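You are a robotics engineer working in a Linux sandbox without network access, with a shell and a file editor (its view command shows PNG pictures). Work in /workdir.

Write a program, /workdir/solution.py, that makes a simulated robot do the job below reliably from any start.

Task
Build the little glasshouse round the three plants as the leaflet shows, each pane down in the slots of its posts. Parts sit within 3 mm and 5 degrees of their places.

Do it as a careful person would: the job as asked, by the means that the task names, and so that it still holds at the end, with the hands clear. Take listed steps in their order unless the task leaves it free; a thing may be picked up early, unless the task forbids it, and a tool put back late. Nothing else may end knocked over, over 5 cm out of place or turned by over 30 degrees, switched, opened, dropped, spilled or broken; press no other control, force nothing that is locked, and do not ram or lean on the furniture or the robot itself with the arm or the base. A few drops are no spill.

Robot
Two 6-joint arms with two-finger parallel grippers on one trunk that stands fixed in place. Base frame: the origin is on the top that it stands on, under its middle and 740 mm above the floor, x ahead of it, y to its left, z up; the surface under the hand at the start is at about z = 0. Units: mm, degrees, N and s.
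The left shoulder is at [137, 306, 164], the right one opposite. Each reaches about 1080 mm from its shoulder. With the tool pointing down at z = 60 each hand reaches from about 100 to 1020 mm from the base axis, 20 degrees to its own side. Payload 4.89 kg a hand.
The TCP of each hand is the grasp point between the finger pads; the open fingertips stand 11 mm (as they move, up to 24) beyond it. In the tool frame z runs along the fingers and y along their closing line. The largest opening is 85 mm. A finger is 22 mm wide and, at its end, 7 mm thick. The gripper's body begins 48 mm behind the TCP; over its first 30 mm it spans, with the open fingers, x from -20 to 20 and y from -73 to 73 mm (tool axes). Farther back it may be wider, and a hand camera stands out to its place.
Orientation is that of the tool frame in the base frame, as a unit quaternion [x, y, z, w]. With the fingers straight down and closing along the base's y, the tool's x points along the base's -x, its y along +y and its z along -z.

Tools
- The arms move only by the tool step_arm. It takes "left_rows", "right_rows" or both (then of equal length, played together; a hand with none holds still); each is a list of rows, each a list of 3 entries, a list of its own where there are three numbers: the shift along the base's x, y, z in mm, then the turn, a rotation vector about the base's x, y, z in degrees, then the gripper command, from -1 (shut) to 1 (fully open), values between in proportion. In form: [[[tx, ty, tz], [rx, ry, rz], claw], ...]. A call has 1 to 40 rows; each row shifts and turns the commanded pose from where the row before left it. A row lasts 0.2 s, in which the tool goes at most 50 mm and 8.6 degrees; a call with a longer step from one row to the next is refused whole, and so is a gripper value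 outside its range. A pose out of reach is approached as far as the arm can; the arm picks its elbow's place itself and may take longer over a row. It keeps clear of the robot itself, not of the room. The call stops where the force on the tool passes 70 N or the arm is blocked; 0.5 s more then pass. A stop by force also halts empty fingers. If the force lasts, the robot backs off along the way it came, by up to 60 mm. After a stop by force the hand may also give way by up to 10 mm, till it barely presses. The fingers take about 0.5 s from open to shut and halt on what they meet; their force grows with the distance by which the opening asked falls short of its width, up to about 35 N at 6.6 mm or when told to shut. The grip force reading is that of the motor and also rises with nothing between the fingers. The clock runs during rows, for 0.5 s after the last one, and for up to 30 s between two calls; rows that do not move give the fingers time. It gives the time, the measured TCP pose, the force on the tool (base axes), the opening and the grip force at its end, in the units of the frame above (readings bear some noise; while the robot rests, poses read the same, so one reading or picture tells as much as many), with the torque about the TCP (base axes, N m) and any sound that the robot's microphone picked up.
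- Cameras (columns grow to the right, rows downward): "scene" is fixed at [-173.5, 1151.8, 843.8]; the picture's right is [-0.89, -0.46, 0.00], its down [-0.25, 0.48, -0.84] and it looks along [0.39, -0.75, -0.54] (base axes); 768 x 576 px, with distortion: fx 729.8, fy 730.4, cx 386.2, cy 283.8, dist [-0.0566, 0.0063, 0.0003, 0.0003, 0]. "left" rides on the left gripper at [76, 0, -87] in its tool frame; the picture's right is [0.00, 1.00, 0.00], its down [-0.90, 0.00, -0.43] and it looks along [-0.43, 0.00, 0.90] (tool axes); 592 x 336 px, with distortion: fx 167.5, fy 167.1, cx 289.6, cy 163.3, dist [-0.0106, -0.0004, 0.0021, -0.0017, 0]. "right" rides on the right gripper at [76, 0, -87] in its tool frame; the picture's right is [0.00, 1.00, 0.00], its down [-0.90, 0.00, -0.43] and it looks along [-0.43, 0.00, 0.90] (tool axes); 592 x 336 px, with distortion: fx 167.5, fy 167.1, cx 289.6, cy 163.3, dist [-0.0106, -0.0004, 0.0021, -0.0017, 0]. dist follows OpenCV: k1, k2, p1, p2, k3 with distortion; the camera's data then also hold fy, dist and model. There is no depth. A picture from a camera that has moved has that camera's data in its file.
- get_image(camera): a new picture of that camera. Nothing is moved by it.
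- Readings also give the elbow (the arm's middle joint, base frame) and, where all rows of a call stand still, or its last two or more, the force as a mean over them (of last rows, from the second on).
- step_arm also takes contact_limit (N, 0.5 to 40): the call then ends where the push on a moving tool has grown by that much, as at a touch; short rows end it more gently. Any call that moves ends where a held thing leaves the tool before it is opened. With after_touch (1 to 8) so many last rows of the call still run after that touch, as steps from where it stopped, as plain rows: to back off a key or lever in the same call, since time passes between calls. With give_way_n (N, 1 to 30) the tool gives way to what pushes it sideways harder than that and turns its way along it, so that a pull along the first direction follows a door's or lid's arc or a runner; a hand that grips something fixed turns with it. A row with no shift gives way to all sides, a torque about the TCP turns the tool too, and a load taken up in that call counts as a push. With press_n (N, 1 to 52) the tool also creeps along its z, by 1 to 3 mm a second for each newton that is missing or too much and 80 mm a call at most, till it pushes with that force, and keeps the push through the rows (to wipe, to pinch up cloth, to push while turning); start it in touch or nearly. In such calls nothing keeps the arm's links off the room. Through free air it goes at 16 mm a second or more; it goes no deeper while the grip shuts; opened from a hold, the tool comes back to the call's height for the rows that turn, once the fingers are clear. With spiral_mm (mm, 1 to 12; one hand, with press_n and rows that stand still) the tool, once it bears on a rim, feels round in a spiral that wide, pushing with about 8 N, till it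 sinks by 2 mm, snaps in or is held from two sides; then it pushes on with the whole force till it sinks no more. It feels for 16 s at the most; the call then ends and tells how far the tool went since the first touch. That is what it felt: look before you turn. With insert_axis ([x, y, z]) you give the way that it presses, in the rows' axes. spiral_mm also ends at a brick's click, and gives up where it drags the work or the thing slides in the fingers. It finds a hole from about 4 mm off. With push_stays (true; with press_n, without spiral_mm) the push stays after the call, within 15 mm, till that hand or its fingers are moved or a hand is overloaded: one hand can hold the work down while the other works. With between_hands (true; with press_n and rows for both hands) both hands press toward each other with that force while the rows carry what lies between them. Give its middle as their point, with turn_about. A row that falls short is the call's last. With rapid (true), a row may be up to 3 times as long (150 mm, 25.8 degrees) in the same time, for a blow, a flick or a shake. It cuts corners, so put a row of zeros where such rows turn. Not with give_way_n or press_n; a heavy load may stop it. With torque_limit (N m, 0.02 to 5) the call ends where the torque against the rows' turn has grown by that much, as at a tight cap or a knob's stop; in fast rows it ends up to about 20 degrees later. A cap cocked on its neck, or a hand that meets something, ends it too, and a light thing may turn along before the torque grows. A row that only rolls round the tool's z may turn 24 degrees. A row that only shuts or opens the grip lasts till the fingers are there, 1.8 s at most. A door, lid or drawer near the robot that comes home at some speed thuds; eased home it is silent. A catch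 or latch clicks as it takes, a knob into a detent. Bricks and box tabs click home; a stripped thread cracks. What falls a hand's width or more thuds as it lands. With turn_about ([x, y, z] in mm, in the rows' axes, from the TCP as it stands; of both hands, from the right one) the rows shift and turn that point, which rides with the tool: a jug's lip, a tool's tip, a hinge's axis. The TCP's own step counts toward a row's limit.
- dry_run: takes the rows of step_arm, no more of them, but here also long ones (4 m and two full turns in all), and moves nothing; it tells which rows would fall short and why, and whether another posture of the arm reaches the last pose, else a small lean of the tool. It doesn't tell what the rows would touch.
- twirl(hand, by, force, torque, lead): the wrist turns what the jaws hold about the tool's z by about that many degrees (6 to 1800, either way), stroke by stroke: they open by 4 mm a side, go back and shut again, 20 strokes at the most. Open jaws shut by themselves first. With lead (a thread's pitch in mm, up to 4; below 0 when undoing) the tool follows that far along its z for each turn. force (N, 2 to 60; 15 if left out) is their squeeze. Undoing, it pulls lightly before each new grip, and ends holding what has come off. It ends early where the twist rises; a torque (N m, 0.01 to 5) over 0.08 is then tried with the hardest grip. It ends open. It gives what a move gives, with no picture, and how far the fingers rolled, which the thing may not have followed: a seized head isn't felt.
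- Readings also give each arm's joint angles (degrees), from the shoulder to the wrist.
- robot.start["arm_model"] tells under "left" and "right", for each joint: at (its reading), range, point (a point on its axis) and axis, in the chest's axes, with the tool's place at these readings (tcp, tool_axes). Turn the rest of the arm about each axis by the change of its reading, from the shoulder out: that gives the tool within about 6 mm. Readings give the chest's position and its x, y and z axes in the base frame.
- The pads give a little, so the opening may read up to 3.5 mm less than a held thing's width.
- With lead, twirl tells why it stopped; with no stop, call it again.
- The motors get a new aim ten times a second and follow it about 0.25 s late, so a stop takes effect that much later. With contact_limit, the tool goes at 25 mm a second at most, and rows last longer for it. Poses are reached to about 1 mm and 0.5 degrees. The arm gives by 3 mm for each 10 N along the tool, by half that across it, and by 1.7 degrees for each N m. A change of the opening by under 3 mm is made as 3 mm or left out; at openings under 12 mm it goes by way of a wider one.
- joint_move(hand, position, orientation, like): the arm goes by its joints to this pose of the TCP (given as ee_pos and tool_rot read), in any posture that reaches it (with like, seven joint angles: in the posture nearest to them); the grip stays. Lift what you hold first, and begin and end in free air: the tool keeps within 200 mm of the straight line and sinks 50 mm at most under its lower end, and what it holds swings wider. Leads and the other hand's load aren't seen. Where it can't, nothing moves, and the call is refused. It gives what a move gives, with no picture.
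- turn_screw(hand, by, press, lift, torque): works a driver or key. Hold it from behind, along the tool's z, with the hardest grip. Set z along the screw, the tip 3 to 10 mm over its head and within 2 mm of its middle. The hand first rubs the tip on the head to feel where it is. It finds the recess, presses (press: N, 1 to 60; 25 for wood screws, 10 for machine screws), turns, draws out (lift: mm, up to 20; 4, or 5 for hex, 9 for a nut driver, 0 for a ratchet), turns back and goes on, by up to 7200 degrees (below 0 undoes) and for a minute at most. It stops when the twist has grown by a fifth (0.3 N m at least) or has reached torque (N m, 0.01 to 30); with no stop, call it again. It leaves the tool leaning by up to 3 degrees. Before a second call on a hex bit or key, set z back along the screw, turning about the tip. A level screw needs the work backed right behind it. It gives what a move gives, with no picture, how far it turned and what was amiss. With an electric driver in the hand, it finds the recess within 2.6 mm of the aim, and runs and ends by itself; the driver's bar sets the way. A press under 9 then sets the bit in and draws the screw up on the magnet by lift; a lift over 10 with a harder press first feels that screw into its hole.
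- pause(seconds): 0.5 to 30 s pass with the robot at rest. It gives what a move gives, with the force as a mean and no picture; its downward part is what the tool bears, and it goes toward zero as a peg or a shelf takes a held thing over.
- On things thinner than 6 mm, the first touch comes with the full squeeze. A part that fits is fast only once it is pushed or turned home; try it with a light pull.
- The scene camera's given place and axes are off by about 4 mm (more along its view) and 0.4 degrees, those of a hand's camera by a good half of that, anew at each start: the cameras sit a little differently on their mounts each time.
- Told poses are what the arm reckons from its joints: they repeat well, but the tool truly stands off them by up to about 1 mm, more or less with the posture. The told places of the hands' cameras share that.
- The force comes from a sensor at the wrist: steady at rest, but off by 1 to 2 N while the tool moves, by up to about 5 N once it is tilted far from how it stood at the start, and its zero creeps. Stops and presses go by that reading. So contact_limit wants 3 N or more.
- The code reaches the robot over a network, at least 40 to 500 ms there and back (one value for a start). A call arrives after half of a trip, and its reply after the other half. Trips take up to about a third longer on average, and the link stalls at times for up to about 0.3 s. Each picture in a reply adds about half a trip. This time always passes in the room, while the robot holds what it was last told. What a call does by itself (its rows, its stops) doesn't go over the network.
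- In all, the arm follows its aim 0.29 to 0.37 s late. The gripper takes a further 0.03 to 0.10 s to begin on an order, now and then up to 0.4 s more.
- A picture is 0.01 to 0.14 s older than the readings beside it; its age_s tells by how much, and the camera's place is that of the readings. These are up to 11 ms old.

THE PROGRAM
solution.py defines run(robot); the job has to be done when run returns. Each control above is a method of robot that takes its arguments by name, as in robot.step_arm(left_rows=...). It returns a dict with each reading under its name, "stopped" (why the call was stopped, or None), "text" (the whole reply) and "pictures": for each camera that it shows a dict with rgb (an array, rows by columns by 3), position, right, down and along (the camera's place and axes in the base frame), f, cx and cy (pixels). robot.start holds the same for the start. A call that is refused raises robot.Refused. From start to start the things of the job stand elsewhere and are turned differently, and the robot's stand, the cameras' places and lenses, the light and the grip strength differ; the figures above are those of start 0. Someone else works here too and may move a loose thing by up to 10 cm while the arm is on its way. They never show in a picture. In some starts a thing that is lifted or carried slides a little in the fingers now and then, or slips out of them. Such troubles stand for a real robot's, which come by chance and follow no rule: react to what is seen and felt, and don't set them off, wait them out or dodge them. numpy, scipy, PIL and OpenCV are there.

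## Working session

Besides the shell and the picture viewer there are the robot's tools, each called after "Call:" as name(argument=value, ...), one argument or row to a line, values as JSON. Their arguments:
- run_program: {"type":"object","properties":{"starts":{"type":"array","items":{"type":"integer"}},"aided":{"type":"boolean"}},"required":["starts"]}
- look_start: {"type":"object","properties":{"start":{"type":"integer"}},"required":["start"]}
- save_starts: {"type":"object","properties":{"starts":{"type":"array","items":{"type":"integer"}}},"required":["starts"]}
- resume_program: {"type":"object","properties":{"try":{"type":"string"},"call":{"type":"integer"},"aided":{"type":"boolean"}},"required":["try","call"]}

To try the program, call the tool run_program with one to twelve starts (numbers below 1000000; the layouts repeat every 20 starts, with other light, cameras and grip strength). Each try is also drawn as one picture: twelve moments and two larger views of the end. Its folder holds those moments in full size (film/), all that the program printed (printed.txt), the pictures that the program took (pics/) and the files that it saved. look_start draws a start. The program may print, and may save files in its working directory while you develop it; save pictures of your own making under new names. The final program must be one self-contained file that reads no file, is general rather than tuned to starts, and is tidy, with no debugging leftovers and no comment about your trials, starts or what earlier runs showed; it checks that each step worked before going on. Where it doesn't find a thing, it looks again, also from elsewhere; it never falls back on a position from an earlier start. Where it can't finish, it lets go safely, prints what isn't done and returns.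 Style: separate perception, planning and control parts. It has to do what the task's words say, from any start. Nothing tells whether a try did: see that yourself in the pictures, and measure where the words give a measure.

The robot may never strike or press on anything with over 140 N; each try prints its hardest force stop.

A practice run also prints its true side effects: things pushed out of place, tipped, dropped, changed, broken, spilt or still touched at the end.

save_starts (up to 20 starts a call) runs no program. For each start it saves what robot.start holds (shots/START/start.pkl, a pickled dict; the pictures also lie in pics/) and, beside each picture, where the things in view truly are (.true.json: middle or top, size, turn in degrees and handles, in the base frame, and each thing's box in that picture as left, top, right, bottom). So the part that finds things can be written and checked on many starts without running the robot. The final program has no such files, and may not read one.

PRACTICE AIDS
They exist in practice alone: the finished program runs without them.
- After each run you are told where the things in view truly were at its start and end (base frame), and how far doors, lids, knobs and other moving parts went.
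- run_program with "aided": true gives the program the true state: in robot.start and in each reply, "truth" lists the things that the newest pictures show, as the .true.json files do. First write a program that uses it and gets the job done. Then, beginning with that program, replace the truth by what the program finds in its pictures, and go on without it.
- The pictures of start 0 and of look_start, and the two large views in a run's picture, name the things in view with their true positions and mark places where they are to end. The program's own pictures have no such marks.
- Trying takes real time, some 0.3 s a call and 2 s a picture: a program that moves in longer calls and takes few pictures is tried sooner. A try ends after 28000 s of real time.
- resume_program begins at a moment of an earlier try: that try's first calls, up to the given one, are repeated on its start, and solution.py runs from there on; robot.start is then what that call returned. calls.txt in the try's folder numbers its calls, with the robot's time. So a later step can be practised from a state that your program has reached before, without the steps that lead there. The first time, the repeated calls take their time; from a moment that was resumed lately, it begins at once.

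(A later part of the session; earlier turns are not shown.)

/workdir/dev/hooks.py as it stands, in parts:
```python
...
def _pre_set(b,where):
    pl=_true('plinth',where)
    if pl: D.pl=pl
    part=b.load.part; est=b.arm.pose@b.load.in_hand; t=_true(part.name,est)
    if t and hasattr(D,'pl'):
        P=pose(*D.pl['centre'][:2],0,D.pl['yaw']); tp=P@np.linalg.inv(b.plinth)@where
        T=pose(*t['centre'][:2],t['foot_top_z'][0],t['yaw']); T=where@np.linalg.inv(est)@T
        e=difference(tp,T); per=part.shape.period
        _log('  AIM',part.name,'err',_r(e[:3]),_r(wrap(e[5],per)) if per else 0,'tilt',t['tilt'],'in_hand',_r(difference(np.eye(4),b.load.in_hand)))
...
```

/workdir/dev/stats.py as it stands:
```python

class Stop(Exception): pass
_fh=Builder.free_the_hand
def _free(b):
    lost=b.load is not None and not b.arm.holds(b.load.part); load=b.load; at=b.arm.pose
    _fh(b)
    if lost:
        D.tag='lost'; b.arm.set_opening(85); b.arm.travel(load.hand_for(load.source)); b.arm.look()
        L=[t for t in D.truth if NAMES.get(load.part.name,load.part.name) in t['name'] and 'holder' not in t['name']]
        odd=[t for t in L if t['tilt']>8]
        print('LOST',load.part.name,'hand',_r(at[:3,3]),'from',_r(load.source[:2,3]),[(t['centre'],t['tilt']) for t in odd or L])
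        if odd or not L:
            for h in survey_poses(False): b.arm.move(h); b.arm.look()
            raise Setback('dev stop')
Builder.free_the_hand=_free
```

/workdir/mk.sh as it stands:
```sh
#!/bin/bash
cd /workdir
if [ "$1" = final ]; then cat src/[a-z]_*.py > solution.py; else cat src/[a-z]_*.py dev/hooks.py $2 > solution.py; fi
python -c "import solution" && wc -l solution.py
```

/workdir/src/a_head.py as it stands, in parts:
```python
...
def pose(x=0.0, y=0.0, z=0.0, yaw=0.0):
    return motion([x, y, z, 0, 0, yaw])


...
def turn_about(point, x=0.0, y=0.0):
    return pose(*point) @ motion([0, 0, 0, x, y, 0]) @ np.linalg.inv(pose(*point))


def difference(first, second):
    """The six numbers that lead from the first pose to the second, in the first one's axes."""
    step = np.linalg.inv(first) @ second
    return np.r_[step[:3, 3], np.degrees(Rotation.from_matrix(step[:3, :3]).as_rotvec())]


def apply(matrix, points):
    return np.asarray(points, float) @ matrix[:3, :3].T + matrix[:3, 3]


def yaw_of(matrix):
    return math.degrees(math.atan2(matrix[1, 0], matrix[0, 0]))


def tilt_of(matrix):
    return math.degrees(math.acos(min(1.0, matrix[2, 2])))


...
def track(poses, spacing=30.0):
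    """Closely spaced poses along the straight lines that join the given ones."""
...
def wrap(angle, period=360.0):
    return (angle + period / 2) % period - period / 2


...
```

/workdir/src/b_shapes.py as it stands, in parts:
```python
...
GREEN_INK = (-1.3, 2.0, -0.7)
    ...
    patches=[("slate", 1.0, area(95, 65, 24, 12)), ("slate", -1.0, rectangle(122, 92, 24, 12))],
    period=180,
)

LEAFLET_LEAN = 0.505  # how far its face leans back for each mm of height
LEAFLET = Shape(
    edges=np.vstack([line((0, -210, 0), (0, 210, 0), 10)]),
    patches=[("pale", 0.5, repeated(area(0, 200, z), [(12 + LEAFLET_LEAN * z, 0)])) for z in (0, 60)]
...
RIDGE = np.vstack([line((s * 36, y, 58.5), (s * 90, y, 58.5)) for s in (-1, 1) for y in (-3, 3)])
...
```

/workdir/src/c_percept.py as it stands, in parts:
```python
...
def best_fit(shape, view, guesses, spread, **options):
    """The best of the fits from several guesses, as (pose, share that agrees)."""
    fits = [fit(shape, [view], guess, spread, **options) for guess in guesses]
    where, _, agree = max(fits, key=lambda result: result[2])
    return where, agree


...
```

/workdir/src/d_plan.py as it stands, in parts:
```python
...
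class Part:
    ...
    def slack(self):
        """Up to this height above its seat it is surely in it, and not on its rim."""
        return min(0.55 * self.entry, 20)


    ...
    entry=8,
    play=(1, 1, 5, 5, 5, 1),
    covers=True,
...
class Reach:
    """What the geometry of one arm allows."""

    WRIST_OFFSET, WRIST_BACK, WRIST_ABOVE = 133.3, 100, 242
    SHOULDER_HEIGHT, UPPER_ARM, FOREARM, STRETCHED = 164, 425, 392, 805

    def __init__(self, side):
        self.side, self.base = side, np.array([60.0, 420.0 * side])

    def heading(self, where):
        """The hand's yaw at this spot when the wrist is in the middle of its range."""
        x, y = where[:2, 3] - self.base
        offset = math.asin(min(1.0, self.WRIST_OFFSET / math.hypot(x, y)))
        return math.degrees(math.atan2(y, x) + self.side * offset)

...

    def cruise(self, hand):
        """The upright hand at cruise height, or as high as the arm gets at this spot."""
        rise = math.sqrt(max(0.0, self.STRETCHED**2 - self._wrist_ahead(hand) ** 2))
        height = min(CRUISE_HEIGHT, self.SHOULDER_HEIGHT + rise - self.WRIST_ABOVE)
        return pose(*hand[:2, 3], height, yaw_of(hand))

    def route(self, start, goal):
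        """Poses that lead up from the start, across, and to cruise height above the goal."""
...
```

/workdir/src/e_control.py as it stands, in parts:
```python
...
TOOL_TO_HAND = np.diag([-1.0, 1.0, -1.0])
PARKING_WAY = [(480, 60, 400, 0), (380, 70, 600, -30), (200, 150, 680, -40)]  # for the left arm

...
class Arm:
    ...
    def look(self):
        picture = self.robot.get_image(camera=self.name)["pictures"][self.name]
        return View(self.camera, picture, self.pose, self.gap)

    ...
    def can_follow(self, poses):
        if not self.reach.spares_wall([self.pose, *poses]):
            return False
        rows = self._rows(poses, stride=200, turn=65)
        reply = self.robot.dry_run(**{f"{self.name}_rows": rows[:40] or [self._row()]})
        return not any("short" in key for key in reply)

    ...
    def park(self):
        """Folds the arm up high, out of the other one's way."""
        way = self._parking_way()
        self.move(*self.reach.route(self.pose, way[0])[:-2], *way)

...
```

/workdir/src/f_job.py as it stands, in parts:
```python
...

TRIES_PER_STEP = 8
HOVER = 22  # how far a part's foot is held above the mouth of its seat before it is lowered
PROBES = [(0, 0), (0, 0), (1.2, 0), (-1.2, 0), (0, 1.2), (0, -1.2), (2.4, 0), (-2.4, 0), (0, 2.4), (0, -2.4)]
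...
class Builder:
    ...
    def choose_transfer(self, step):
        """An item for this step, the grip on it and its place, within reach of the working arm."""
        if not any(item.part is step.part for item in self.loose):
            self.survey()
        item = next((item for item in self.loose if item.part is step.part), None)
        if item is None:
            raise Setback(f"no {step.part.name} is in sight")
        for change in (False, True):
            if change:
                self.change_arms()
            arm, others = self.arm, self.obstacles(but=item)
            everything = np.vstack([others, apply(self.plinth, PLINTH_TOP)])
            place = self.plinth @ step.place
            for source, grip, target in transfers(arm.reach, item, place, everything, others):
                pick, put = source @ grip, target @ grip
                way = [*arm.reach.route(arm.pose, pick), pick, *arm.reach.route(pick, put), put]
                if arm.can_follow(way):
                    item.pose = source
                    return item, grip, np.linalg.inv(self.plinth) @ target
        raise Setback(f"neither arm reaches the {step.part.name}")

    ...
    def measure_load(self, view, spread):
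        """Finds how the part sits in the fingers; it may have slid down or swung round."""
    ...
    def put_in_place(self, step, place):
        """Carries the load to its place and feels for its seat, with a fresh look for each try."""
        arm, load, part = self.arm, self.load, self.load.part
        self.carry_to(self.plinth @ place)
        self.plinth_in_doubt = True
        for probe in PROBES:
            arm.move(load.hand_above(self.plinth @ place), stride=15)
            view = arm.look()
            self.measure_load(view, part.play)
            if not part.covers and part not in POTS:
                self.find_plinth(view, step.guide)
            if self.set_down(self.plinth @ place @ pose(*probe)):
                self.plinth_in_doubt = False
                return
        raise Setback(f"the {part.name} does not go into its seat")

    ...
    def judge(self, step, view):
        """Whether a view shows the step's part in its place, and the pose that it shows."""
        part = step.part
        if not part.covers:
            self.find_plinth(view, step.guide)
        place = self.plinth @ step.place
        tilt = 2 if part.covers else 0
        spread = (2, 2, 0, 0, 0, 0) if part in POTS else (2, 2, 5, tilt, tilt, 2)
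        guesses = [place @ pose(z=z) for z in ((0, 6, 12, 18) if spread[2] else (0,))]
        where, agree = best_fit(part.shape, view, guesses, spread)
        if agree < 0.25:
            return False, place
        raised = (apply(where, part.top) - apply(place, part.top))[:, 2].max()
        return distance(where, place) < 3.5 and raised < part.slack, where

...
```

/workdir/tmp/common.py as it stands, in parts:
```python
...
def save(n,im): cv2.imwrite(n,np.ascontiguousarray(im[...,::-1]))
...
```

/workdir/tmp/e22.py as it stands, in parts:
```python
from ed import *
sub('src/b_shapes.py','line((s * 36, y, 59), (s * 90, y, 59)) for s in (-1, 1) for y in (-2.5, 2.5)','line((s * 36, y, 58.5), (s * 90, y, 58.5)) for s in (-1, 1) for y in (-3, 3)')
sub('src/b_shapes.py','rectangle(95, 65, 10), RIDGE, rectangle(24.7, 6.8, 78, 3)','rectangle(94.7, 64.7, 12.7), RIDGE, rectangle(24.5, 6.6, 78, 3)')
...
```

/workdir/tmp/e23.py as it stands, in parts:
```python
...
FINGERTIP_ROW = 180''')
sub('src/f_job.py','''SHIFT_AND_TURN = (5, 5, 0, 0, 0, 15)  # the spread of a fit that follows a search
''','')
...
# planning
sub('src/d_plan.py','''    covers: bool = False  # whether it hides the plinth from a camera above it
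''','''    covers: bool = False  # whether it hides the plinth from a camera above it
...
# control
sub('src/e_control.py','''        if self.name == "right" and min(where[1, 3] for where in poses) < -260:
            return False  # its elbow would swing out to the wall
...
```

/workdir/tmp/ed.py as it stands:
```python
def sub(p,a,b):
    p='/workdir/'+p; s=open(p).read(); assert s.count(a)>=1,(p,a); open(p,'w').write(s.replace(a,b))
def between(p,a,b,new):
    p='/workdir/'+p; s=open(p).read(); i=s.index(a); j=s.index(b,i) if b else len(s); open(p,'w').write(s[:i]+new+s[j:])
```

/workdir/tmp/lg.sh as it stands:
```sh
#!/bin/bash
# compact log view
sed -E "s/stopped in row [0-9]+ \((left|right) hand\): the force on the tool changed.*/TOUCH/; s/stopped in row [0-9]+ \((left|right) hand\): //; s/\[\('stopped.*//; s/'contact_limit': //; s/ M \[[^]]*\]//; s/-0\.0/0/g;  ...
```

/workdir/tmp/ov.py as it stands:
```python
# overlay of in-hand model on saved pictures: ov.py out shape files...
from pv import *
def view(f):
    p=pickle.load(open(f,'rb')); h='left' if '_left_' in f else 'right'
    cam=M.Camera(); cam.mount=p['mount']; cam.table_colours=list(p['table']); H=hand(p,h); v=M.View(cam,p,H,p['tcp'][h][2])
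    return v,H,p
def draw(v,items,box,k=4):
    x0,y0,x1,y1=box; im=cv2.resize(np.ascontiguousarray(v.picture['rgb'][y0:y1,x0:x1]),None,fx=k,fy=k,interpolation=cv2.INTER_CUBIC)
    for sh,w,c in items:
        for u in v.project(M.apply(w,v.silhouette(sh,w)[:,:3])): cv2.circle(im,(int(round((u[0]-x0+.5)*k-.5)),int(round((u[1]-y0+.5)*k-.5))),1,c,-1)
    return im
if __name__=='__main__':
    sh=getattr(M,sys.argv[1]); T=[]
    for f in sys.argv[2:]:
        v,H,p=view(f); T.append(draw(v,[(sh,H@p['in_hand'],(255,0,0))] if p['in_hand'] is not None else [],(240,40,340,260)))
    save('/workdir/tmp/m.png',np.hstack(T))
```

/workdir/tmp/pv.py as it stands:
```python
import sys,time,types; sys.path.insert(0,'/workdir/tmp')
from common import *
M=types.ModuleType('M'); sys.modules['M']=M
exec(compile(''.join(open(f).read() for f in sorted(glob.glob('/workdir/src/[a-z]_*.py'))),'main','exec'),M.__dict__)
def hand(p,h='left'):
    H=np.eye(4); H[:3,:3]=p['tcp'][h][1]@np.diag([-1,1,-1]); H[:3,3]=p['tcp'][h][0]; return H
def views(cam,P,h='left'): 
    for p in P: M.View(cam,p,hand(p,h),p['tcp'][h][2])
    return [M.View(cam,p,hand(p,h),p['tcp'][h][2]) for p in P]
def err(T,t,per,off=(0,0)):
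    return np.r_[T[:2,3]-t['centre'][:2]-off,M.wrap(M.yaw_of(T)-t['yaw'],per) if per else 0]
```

View /workdir/runs/016_start52/film.png

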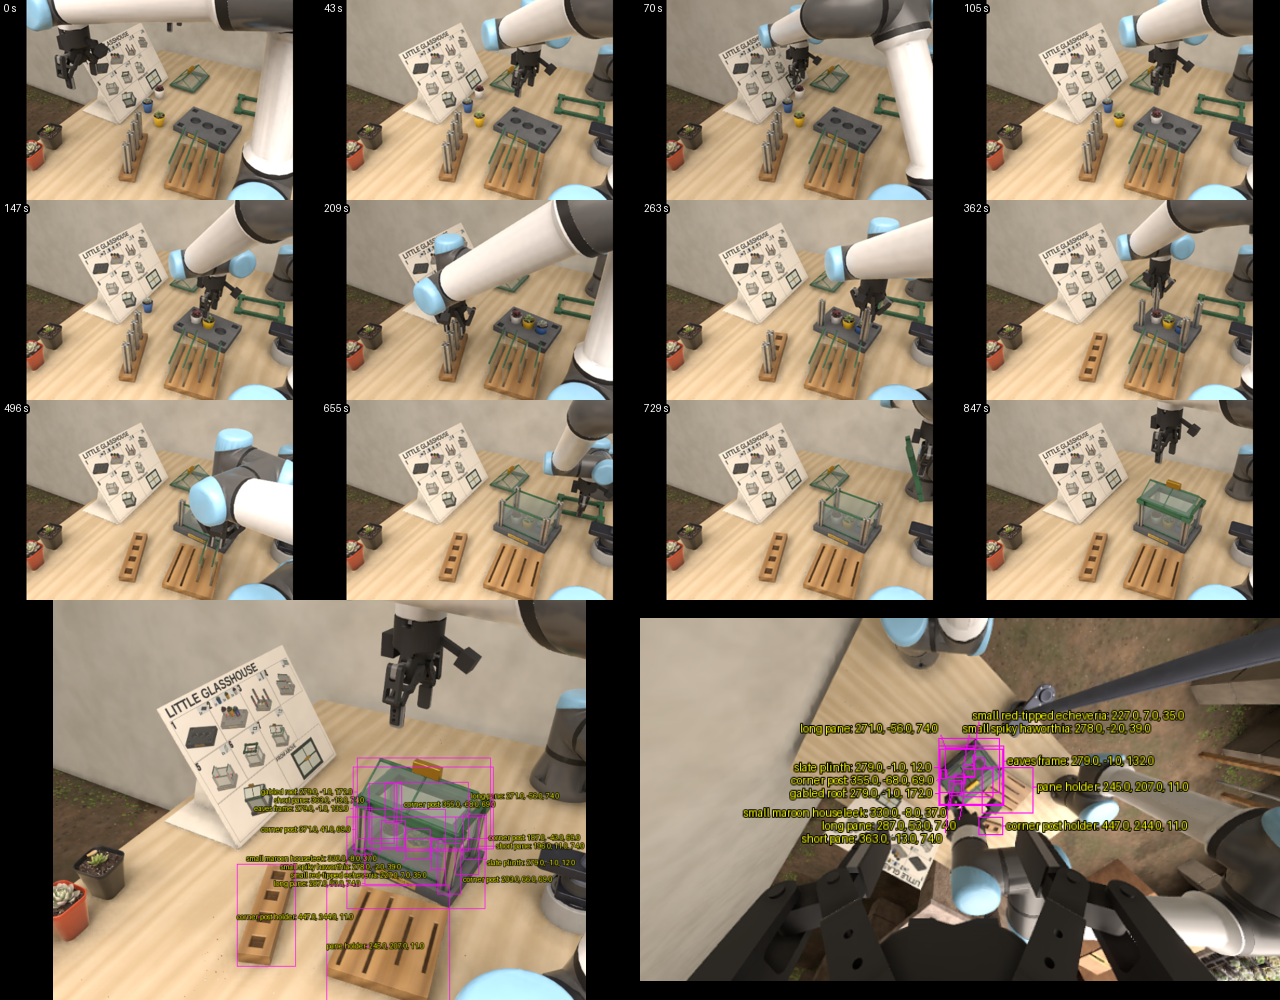

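```bash
cd /workdir && grep -A12 "STEP 11" runs/016_start50/log.txt | cut -c1-160 | head -30; ls runs/016_start50/*_11*; cd tmp; cat > t16.py <<'E'
from ov import *
fs=sorted(glob.glob('/workdir/runs/01[3-6]*/x*_11held.pkl'))
for f in fs:
    v,H,p=view(f)
    if p['in_hand'] is None: continue
    t=[t for t in p['truth'] if 'eaves' in t['name']]
    out=[]
    for spread in [(1,1,5,5,5,1),(1,1,5,1.5,5,1),(1,0.5,5,1,5,1)]:
        slides=[M.turn_about(M.PADS,y=s)@M.pose(z=z) for z in (0,-4,-8,-12) for s in range(-20,21,5)]
        w,a=M.best_fit(M.FRAME,v,[H@s@p['in_hand'] for s in slides],spread)
        out.append('%.2f %s'%(a,np.round(M.difference(H@p['in_hand'],w),1)[[1,2,3,4]].tolist()))
    print(f[14:31],t[0]['tilt'] if t else None,*out)
E
python t16.py
```

```text
STEP 11 eaves frame left t 585.7
  sight moved 4.0 err [-1.6, -0.4, 0.1]
  sight moved 1.7 err [0.1, -0.7, 0.1]
  fit grip agree 0.42 [0.3, -0.8, 0.0, -0.0, -0.0, -0.1]
  fit held agree 0.74 [-0.9, 0.4, 3.3, -4.5, 20.8, 1.7]
  SETBACK the eaves frame has swung round in the fingers
  AIM eaves frame err [-0.6, 0.7, -1.5] -0.3 tilt 0 in_hand [0.3, 54.2, -25.5, -0.0, -0.0, -0.1]
    call l t 632.2 {'contact_limit': 8.0} [169.3, -226.2, 26.2] F [0.3, -0.3, 0.1] M [-0.06, 0.11, -0.01] gap 12.1 stopped in row 18 (left hand): the force on t
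    call l t 633.1 {'contact_limit': 5} [169.4, -226.3, 26.2] F [0.4, 0.6, 3.8] M [0.15, 0.17, 0.01] gap 12.1  
STEP 11 eaves frame left t 635.6
  plinth x True [-0.0, 0.1, 0.0] err [-1.1, -0.9, 0.0]
  sight moved 1.4 err [-1.7, -0.7, -0.3]
  sight moved 1.6 err [-0.2, -0.9, -0.4]
  fit grip agree 0.70 [0.9, 0.7, -0.0, 0.0, 0.0, -0.1]
  fit held agree 0.61 [-2.4, -0.0, 0.1, -0.0, 20.8, -0.0]
  AIM eaves frame err [-1.1, -1.3, -1.2] 0.1 tilt 0 in_hand [1.1, 55.7, -25.5, -0.0, 0.8, -0.1]
    call l t 683.2 {'contact_limit': 8.0} [236.6, -41.2, 150.2] F [0.6, 0.3, 1.0] M [0.04, 0.16, -0.02] gap 12.1 stopped in row 18 (left hand): the force on the
  fit done agree 0.92 [0.4, -0.2, 0.3, 0.5, -0.3, 0.0]
  DONE eaves frame true [1.1, 0.9, 0.0] 0.0 tilt 0
STEP 12 roof left t 689.1
  sight moved 1.2 err [-0.9, -0.7, 0.1]
  sight moved 0.5 err [-0.7, -0.2, 0.1]
runs/016_start50/x061_left_11sight.pkl
runs/016_start50/x062_left_11sight.pkl
runs/016_start50/x063_left_11grip.pkl
runs/016_start50/x064_left_11held.pkl
runs/016_start50/x065_left_11x.pkl
runs/016_start50/x066_left_11sight.pkl
runs/016_start50/x067_left_11sight.pkl
runs/016_start50/x068_left_11grip.pkl
runs/016_start50/x069_left_11held.pkl
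runs/016_start50/x070_left_11done.pkl
013_start20/x068_ 0 0.89 [0.8, -0.3, -0.2, 0.6] 0.89 [0.8, -0.3, -0.2, 0.6] 0.88 [0.7, -0.2, -0.2, 0.6]
013_start20/x069_ 0 0.76 [0.4, -0.1, 0.2, 0.0] 0.75 [0.4, -0.1, 0.2, 0.0] 0.76 [0.3, -0.0, 0.1, -0.0]
013_start23/x075_ 0 0.87 [-0.1, 0.1, 0.1, -0.1] 0.87 [-0.1, 0.1, 0.1, -0.1] 0.87 [-0.1, 0.0, 0.1, -0.1]
013_start23/x076_ 0 0.74 [-0.8, 0.3, -0.2, -0.1] 0.74 [-0.8, 0.3, -0.2, -0.1] 0.75 [-0.7, 0.0, -0.0, -0.0]
013_start24/x071_ 25 0.82 [-0.2, -7.5, 1.8, -25.3] 0.82 [-0.1, -7.5, 1.7, -25.4] 0.82 [-0.1, -7.5, 1.6, -25.4]
013_start24/x072_ 9 0.72 [0.5, -6.3, 0.6, -10.1] 0.74 [0.6, -6.3, 0.6, -10.1] 0.71 [0.3, -6.6, 0.5, -10.1]
014_start24/x066_ 0 0.73 [-0.5, 0.1, 0.1, -0.0] 0.72 [-0.5, 0.1, 0.1, -0.0] 0.75 [-0.4, 0.1, 0.1, -0.0]
015_start48/x064_ 0 0.80 [0.4, 0.8, 0.2, 0.0] 0.80 [0.4, 0.8, 0.2, 0.0] 0.81 [0.4, 0.8, 0.2, 0.0]
015_start49/x067_ 0 0.73 [-0.0, 1.0, 1.1, 0.1] 0.73 [-0.1, 0.8, 0.9, 0.1] 0.73 [-0.1, 0.7, 0.8, 0.0]
015_start51/x065_ 0 0.76 [-0.9, 0.2, 0.5, 0.3] 0.75 [-0.9, 0.2, 0.5, 0.3] 0.75 [-0.7, 0.1, 0.4, 0.4]
015_start52/x065_ 18 0.86 [1.2, -5.6, 0.0, -17.9] 0.86 [1.1, -5.7, 0.0, -17.9] 0.86 [1.0, -5.9, -0.0, -17.9]
015_start52/x066_ 6 0.83 [-0.7, 2.3, -2.1, -6.7] 0.82 [-0.7, -9.8, 1.5, -5.0] 0.82 [-0.6, -9.8, 1.3, -5.1]
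015_start52/x067_ 1 0.91 [0.4, 0.3, 0.3, -0.2] 0.91 [0.4, 0.3, 0.3, -0.1] 0.91 [0.3, 0.3, 0.3, -0.1]
015_start52/x068_ 0 0.90 [0.1, 0.5, -0.5, -0.4] 0.90 [0.1, 0.5, -0.5, -0.4] 0.89 [0.0, 0.5, -0.4, -0.3]
015_start52/x069_ 1 0.91 [-0.2, 0.2, -0.1, -0.2] 0.91 [-0.2, 0.2, -0.1, -0.2] 0.91 [-0.2, 0.3, -0.1, -0.2]
015_start52/x070_ 2 0.92 [0.1, -0.9, 0.6, -0.4] 0.92 [0.1, -0.9, 0.6, -0.4] 0.92 [0.1, -0.9, 0.6, -0.4]
015_start52/x071_ 1 0.84 [0.2, 0.3, -0.0, -0.1] 0.84 [0.2, 0.3, -0.1, -0.1] 0.84 [0.2, 0.3, -0.0, -0.1]
015_start52/x072_ 1 0.83 [-0.1, 0.3, -0.5, -0.1] 0.83 [-0.1, 0.3, -0.5, -0.1] 0.83 [-0.1, 0.3, -0.5, -0.1]
015_start53/x066_ 0 0.81 [0.8, 0.9, 0.8, 0.1] 0.80 [0.8, 0.8, 0.8, 0.1] 0.82 [0.8, 1.1, 1.1, 0.2]
015_start56/x070_ 1 0.83 [-1.4, 0.7, 0.5, 0.1] 0.83 [-1.4, 0.7, 0.4, 0.1] 0.83 [-1.3, 0.7, 0.2, 0.2]
015_start57/x068_ 0 0.79 [0.2, -0.4, 0.4, -0.2] 0.78 [0.2, -0.4, 0.4, -0.2] 0.78 [0.2, -0.4, 0.4, -0.2]
015_start58/x064_ 0 0.82 [-0.2, -0.2, 0.2, -0.1] 0.82 [-0.1, -0.2, 0.2, -0.1] 0.82 [-0.1, -0.2, 0.2, -0.1]
015_start59/x074_ 0 0.82 [0.9, 0.9, 0.4, 0.1] 0.83 [0.9, 0.9, 0.4, 0.1] 0.83 [0.8, 0.8, 0.4, 0.1]
016_start50/x064_ 0 0.74 [0.4, 3.4, -4.7, 0.8] 0.72 [0.8, 2.0, -3.5, 0.8] 0.73 [0.9, 1.6, -3.0, 0.8]
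016_start50/x069_ 0 0.61 [-0.0, -0.0, -0.0, 0.8] 0.62 [-0.0, -0.0, 0.0, 0.8] 0.61 [-0.1, 0.0, -0.3, 0.6]
016_start52/x064_ 18 0.85 [-0.0, -5.5, -0.3, -17.9] 0.86 [-0.0, -5.5, -0.3, -17.9] 0.85 [-0.0, -5.5, -0.3, -17.9]
016_start52/x072_ 16 0.85 [1.9, -7.8, -0.1, -15.9] 0.85 [1.9, -7.8, -0.1, -15.9] 0.86 [1.8, -8.0, -0.1, -15.8]
016_start52/x078_ 0 0.63 [-0.1, 0.7, -0.4, 0.2] 0.63 [-0.1, 0.7, -0.4, 0.2] 0.63 [-0.1, 0.7, -0.4, 0.2]
016_start54/x079_ 0 0.80 [-0.5, 1.1, 0.4, 0.1] 0.80 [-0.5, 1.1, 0.3, 0.1] 0.81 [-0.4, 1.1, 0.3, 0.1]
```

```bash
cd /workdir/tmp; cat > t17.py <<'E'
from ov import *
v,H,p=view('/workdir/runs/016_start50/x064_left_11held.pkl')
slides=[M.turn_about(M.PADS,y=s)@M.pose(z=z) for z in (0,-4,-8,-12) for s in range(-20,21,5)]
w,a=M.best_fit(M.FRAME,v,[H@s@p['in_hand'] for s in slides],(1,1,5,5,5,1))
save('m.png',draw(v,[(M.FRAME,H@p['in_hand'],(255,0,0)),(M.FRAME,w,(0,0,255))],(60,0,400,300),3))
E
python t17.py
```

```text
(no output)
```

View /workdir/tmp/m.png

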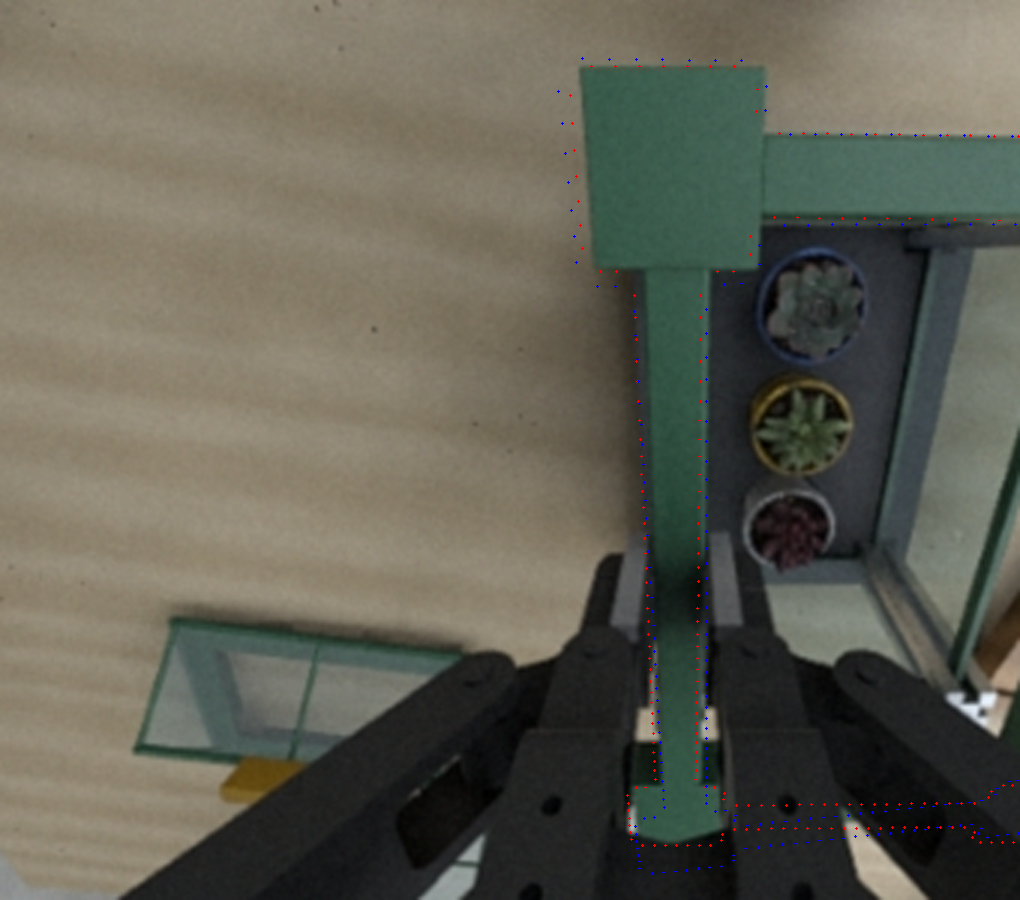

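```bash
cd /workdir/tmp; cat > t16.py <<'E'
from ov import *
import dataclasses
fs=sorted(glob.glob('/workdir/runs/01[3-6]*/x*_11held.pkl')+glob.glob('/workdir/runs/01[3-6]*/x*_11grip.pkl'))
S=[M.FRAME]+[dataclasses.replace(M.FRAME,ink=M.GREEN_INK,depth=d) for d in (0,8,16)]
R=[[] for s in S]
for f in fs:
    v,H,p=view(f)
    if p['in_hand'] is None: continue
    t=[t for t in p['truth'] if 'eaves' in t['name']]
    if not t or t[0]['tilt']>1 or '5_start52' in f: continue
    t=t[0]; out=[]
    nom=M.pose(y=55*np.sign(p['in_hand'][1,3]),z=-25.5)
    for k,sh in enumerate(S):
        if 'grip' in f: w,a=M.best_fit(sh,v,[H@nom],(1.5,1,0,0,0,1))
        else: w,a=M.best_fit(sh,v,[H@M.turn_about(M.PADS,y=s)@M.pose(z=z)@nom for z in (0,-4) for s in (-5,0,5)],(1,1,5,2,5,1))
        e=np.r_[(w[:2,3]-t['centre'][:2])@H[:2,:2],w[2,3]-t['foot_top_z'][0],M.tilt_of(w),M.wrap(M.yaw_of(w)-t['yaw'],180)]
        R[k].append(np.r_[a,e,'grip' in f])
        out.append('%.2f %s'%(a,np.round(e,1).tolist()))
    if 'start50' in f: print(f[14:],*out,sep='\n   ')
for r in R:
    r=np.array(r)
    for g in (1,0):
        q=r[r[:,-1]==g,:-1]; print(g,len(q),'mean',q.mean(0).round(2),'sd',q.std(0).round(2),'max',abs(q).max(0).round(1))
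E
python t16.py
```

```text
016_start50/x063_left_11grip.pkl
   0.42 [1.3, -1.0, 1.1, 0.2, 0.1]
   0.43 [1.1, 0.3, 1.1, 0.2, -0.1]
   0.39 [1.2, 0.4, 1.1, 0.2, -0.0]
   0.53 [1.2, 0.5, 1.1, 0.2, -0.0]
016_start50/x064_left_11held.pkl
   0.67 [-0.1, -0.5, 2.2, 1.6, 0.5]
   0.79 [-0.4, -0.3, 0.4, 0.2, 0.1]
   0.79 [-0.5, -0.3, 0.3, 0.1, 0.1]
   0.71 [-0.5, -0.3, 0.3, 0.1, 0.1]
016_start50/x068_left_11grip.pkl
   0.70 [1.4, 0.3, 0.1, 0.6, -0.3]
   0.76 [1.4, 0.1, 0.1, 0.6, -0.4]
   0.58 [1.3, 0.1, 0.1, 0.6, -0.4]
   0.53 [1.4, 0.0, 0.1, 0.6, -0.4]
016_start50/x069_left_11held.pkl
   0.62 [-0.0, 0.4, 1.2, 0.8, -0.0]
   0.82 [0.0, 0.5, 0.6, 0.7, -0.2]
   0.79 [-0.1, 0.5, 0.4, 0.7, -0.1]
   0.78 [-0.2, 0.6, 0.3, 0.8, -0.1]
1 18 mean [0.64 0.41 0.1  0.18 0.28 0.01] sd [0.15 0.54 0.75 0.68 0.14 0.33] max [0.9 1.4 1.5 1.4 0.6 0.8]
0 17 mean [0.76 0.18 0.13 0.97 0.57 0.06] sd [0.08 0.43 0.45 0.55 0.39 0.29] max [0.9 1.2 1.4 2.2 1.6 0.6]
1 18 mean [ 0.61  0.34  0.23  0.18  0.28 -0.  ] sd [0.15 0.57 0.48 0.68 0.14 0.35] max [0.9 1.4 1.6 1.4 0.6 0.6]
0 17 mean [ 0.79  0.08  0.27 -0.09  0.58  0.05] sd [0.07 0.46 0.37 0.5  0.26 0.27] max [0.9 1.  1.1 1.1 1.  0.5]
1 18 mean [0.53 0.44 0.26 0.18 0.28 0.01] sd [0.12 0.54 0.51 0.68 0.14 0.35] max [0.7 1.3 1.7 1.4 0.6 0.6]
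0 17 mean [ 0.7   0.07  0.28 -0.16  0.58  0.06] sd [0.06 0.47 0.38 0.49 0.26 0.27] max [0.8 1.1 1.1 1.3 1.  0.5]
1 18 mean [0.53 0.46 0.25 0.18 0.28 0.02] sd [0.1  0.55 0.49 0.68 0.14 0.34] max [0.7 1.4 1.6 1.4 0.6 0.7]
0 17 mean [ 0.67  0.09  0.28 -0.12  0.55  0.06] sd [0.05 0.48 0.38 0.48 0.24 0.27] max [0.8 1.1 1.1 1.3 0.9 0.5]
```

```bash
cd /workdir/tmp; cat > t18.py <<'E'
from ov import *
import dataclasses
S=[M.FRAME,dataclasses.replace(M.FRAME,ink=M.GREEN_INK)]
for tag in('sight','done'):
  R=[[] for s in S]
  for f in sorted(glob.glob(f'/workdir/runs/01[3-6]*/x*_11{tag}.pkl')):
    v,H,p=view(f)
    t=[t for t in p['truth'] if 'eaves' in t['name']]
    if not t or t[0]['tilt']>1: continue
    t=t[0]; T=M.pose(*t['centre'][:2],t['foot_top_z'][0],t['yaw'])
    for k,sh in enumerate(S):
        if tag=='sight': w,a=M.best_fit(sh,v,[T@M.pose(1,-1,0,1)],M.SHIFT_AND_TURN)
        else: w,a=M.best_fit(sh,v,[T@M.pose(z=z) for z in (0,6,12,18)],(2,2,5,2,2,2))
        R[k].append(np.r_[a,M.difference(T,w)])
  for r in R:
    q=np.array(r); print(tag,len(q),'min agree',q[:,0].min().round(2),'mean',q.mean(0).round(2),'sd',q.std(0).round(2),'max',abs(q).max(0).round(1))
E
python t18.py
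```

```text
sight 45 min agree 0.64 mean [ 0.84 -0.04  0.12  0.    0.    0.   -0.01] sd [0.09 0.43 0.71 0.   0.   0.   0.3 ] max [1.  1.  1.8 0.  0.  0.  0.6]
sight 45 min agree 0.7 mean [ 0.84 -0.1   0.11  0.    0.    0.    0.01] sd [0.07 0.49 0.76 0.   0.   0.   0.3 ] max [1.  0.9 2.2 0.  0.  0.  0.6]
done 24 min agree 0.76 mean [ 0.89  0.09 -0.07 -0.22  0.   -0.05 -0.01] sd [0.05 0.45 0.38 0.27 0.2  0.16 0.25] max [1.  1.1 0.8 0.7 0.5 0.3 0.5]
done 24 min agree 0.66 mean [ 0.75 -0.   -0.09 -1.16  0.05 -0.06 -0.  ] sd [0.06 0.4  0.44 0.32 0.18 0.2  0.25] max [0.9 0.9 0.9 1.9 0.4 0.5 0.5]
```

```bash
cd /workdir; python - <<'E'
import glob,re,numpy as np,collections
R=collections.defaultdict(list)
for f in glob.glob('runs/01[4-6]*/log.txt'):
    L=open(f).read().split('\n')
    for a,b in zip(L,L[1:]):
        if a.startswith('  fit done') and b.startswith('  DONE') and 'true' in b:
            R[b[7:b.index('true')]].append([float(a.split()[3])]+eval(a[a.index('['):]))
for k,v in R.items():
    v=np.array(v); print(k,len(v),'agree min',v[:,0].min(),'mean',v.mean(0).round(1),'min',v.min(0),'max',v.max(0))
E
```

```text
white pot  16 agree min 0.69 mean [ 0.9 -0.1  0.1  0.   0.   0.   0. ] min [ 0.69 -0.9  -0.7   0.    0.    0.    0.  ] max [1.  0.7 0.9 0.  0.  0.  0. ]
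yellow pot  15 agree min 0.31 mean [0.4 0.1 0.  0.  0.  0.  0. ] min [ 0.31 -1.1  -1.    0.    0.    0.    0.  ] max [0.53 1.4  1.3  0.   0.   0.   0.  ]
blue pot  15 agree min 0.59 mean [0.9 0.7 0.1 0.  0.  0.  0. ] min [ 0.59 -0.6  -0.8   0.    0.    0.   -0.  ] max [ 1.   1.3  0.9  0.   0.   0.  -0. ]
corner post  60 agree min 0.33 mean [ 0.8  0.1 -0.1  0.8  0.   0.  -0. ] min [ 0.33 -2.   -1.9  -3.    0.    0.   -2.  ] max [1.  2.6 1.7 7.8 0.  0.  1.3]
long pane  28 agree min 0.55 mean [ 0.8 -0.4 -0.1 -2.3  0.   0.  -0.1] min [ 0.55 -1.9  -1.8  -5.3   0.    0.   -0.5 ] max [0.96 2.   2.1  1.3  0.   0.   0.5 ]
short pane  28 agree min 0.34 mean [ 0.6  0.1 -0.1 -1.6  0.   0.   0. ] min [ 0.34 -1.   -1.6  -3.5   0.    0.   -0.5 ] max [0.85 1.2  1.7  0.8  0.   0.   0.5 ]
eaves frame  13 agree min 0.6 mean [ 0.9  0.1  0.   0.3  0.  -0.1 -0.1] min [ 0.6 -1.3 -0.4 -0.4 -0.2 -0.3 -0.2] max [0.96 1.5  0.5  4.5  0.5  0.   0.1 ]
roof  13 agree min 0.5 mean [ 0.6 -0.4  0.1  0.6  0.1 -0.1 -0.1] min [ 0.5 -2.3 -1.1 -0.8 -0.2 -0.5 -1.2] max [0.72 1.   1.1  4.1  0.6  0.   0.4 ]
```

```bash
cd /workdir; python - <<'E'
import sys; sys.path.insert(0,'tmp')
from ed import *
sub('src/b_shapes.py','''    period=180,
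    edge_weight=0.5,
)

RIDGE''','''    period=180,
    edge_weight=0.5,
    ink=GREEN_INK,
)

RIDGE''')
sub('src/d_plan.py','return min(0.55 * self.entry, 20)','return min(0.55 * self.entry, 32)')
sub('src/d_plan.py','play=(1, 1, 5, 5, 5, 1),','play=(1, 1, 5, 2, 5, 1),')
sub('src/d_plan.py','''    SHOULDER_HEIGHT, UPPER_ARM, FOREARM, STRETCHED = 164, 425, 392, 805
''','''    SHOULDER_HEIGHT, SHOULDER_OFFSET, SHOULDER_RADIUS = 164, 138, 85
    UPPER_ARM, FOREARM, STRETCHED = 425, 392, 805
''')
sub('src/d_plan.py','''    def cruise(self, hand):''','''    def spares_shoulder(self, poses, load):
        """Whether points that ride with the hand keep clear of the arm's own shoulder."""
        for hand in track(poses):
            base = pose(*self.base, 0, self.heading(hand))
            shoulder = apply(base, (0, -self.side * self.SHOULDER_OFFSET, 0))
            if np.hypot(*(apply(hand, load) - shoulder).T[:2]).min() < self.SHOULDER_RADIUS:
                return False
        return True

    def cruise(self, hand):''')
sub('src/e_control.py','PARKING_WAY = [(480, 60, 400, 0), (380, 70, 600, -30), (200, 150, 680, -40)]  # for the left arm',
'''PARKING_WAY = [(480, 60, 400, 0), (380, 70, 600, -30), (200, 150, 680, -40), (55, 135, 690, -65)]''')
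sub('src/e_control.py','''"""Folds the arm up high, out of the other one's way."""''','''"""Folds the arm up high and turns its shoulder away from the table."""''')
sub('src/f_job.py','TRIES_PER_STEP = 8','TRIES_PER_STEP = 12')
sub('src/f_job.py','''                way = [*arm.reach.route(arm.pose, pick), pick, *arm.reach.route(pick, put), put]
                if arm.can_follow(way):
''','''                carry = arm.reach.route(pick, put)
                clear = arm.reach.spares_shoulder(carry, apply(np.linalg.inv(grip), step.part.top))
                if clear and arm.can_follow([*arm.reach.route(arm.pose, pick), pick, *carry, put]):
''')
sub('src/f_job.py','''        self.plinth_in_doubt = True
        for probe in PROBES:''','''        self.plinth_in_doubt = True
        if part.covers:
            self.measure_load(arm.look(), part.play)
        for probe in PROBES:''')
sub('src/f_job.py','raised < part.slack, where','raised < min(part.slack, 10), where')
E
./mk.sh dev dev/stats.py
```

```text
1386 solution.py
```

Call:
run_program(
  starts=[52],
  aided=true,
)

```text
start 52: the program ran to its end; ended at 720 s after 440 calls; force stops 0; side effects: none; picture: runs/017_start52/film.png
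truly, at the start (base frame, mm): slate plinth middle [280.0, -1.0, 12.0], turned 172.0 degrees; small maroon houseleek middle [545.0, -112.0, 31.0], turned -7.0 degrees; small spiky haworthia middle [455.0, 56.0, 33.0], turned 112.0 degrees; small red-tipped echeveria middle [540.0, -2.0, 29.0], turned 8.0 degrees; corner post middle [422.0, 314.0, 70.0], turned -71.0 degrees; corner post middle [438.0, 267.0, 70.0], turned -71.0 degrees; corner post middle [455.0, 220.0, 70.0], turned -71.0 degrees; corner post middle [471.0, 172.0, 70.0], turned -71.0 degrees; long pane middle [304.0, 215.0, 56.0], turned -82.0 degrees; long pane middle [265.0, 210.0, 56.0], turned -82.0 degrees; short pane middle [225.0, 205.0, 56.0], turned -82.0 degrees; short pane middle [185.0, 199.0, 56.0], turned -82.0 degrees; eaves frame middle [127.0, -233.0, 8.0], turned -174.0 degrees; gabled roof middle [478.0, -310.0, 39.0], turned -94.0 degrees; potted yellow-green haworthia middle [732.0, 330.0, 39.0], turned -81.0 degrees; glasshouse leaflet middle [686.0, -80.0, 133.0], turned -90.0 degrees
truly, at the end (base frame, mm): slate plinth middle [280.0, -1.0, 12.0], turned 172.0 degrees; small maroon houseleek middle [330.0, -9.0, 37.0], turned -16.0 degrees; small spiky haworthia middle [279.0, -1.0, 39.0], turned 124.0 degrees; small red-tipped echeveria middle [227.0, 6.0, 35.0], turned 1.0 degrees; corner post middle [356.0, -68.0, 69.0], turned 172.0 degrees; corner post middle [187.0, -43.0, 69.0], turned -98.0 degrees; corner post middle [371.0, 41.0, 69.0], turned -98.0 degrees; corner post middle [203.0, 66.0, 69.0], turned -98.0 degrees; long pane middle [287.0, 53.0, 74.0], turned -8.0 degrees; long pane middle [271.0, -56.0, 74.0], turned -8.0 degrees; short pane middle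 [195.0, 12.0, 74.0], turned -98.0 degrees; short pane middle [363.0, -13.0, 74.0], turned -98.0 degrees; eaves frame middle [279.0, -1.0, 132.0], turned 172.0 degrees; gabled roof middle [279.0, -2.0, 172.0], turned -8.0 degrees; pane holder middle [247.0, 207.0, 11.0], turned -82.0 degrees; corner post holder middle [446.0, 244.0, 11.0], turned -71.0 degrees
The glasshouse is built.
```

```bash
cd /workdir; tmp/lg.sh 017_start52 | grep -A14 "STEP 11"; cat runs/017_start52/printed.txt; tail -1 runs/017_start52/log.txt
```

```text
STEP 11 eaves frame left t 616.3
  sight moved 2.5 err [-0.7 -0.2 0.4]
  sight moved 1.1 err [0.3 -0.1 0.3]
  fit grip agree 0.62 [0.6 1.1 0 0 0 0.1]
  fit held agree 0.72 [-2.9 -0.6 -0.7 -0.4 20.4 0]
  fit held agree 0.73 [-3.0 0.3 0.1 0 20.1 0.2]
  AIM eaves frame err [-1.4 -0.8 -0.4] -0.1 tilt 1 in_hand [0.6 -54.2 -26.6 -0.4 0.5 0.1]
    call l t 664.9 {8.0} [286.4 52.6 149.5] F [0 1.8 1.7] gap 12.0 TOUCH
  fit done agree 0.74 [0 -0.4 -0.9 0.1 -0.5 -0.1]
  DONE eaves frame true [1.0 0.1 0] 0.0 tilt 0
STEP 12 roof left t 671.4
  sight moved 2.4 err [-0.3 0.1 0.6]
  sight moved 0.5 err [0.1 0 0.5]
  fit grip agree 0.89 [0.1 0.4 0 0 0 0.1]
  fit held agree 0.79 [0 0 -0.7 0 0.5 0]
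The glasshouse is built.
END t 719.2 cpu 37 pictures 73 elbow -448.0
```

```bash
cd /workdir; ./mk.sh final
```

```text
1284 solution.py
```

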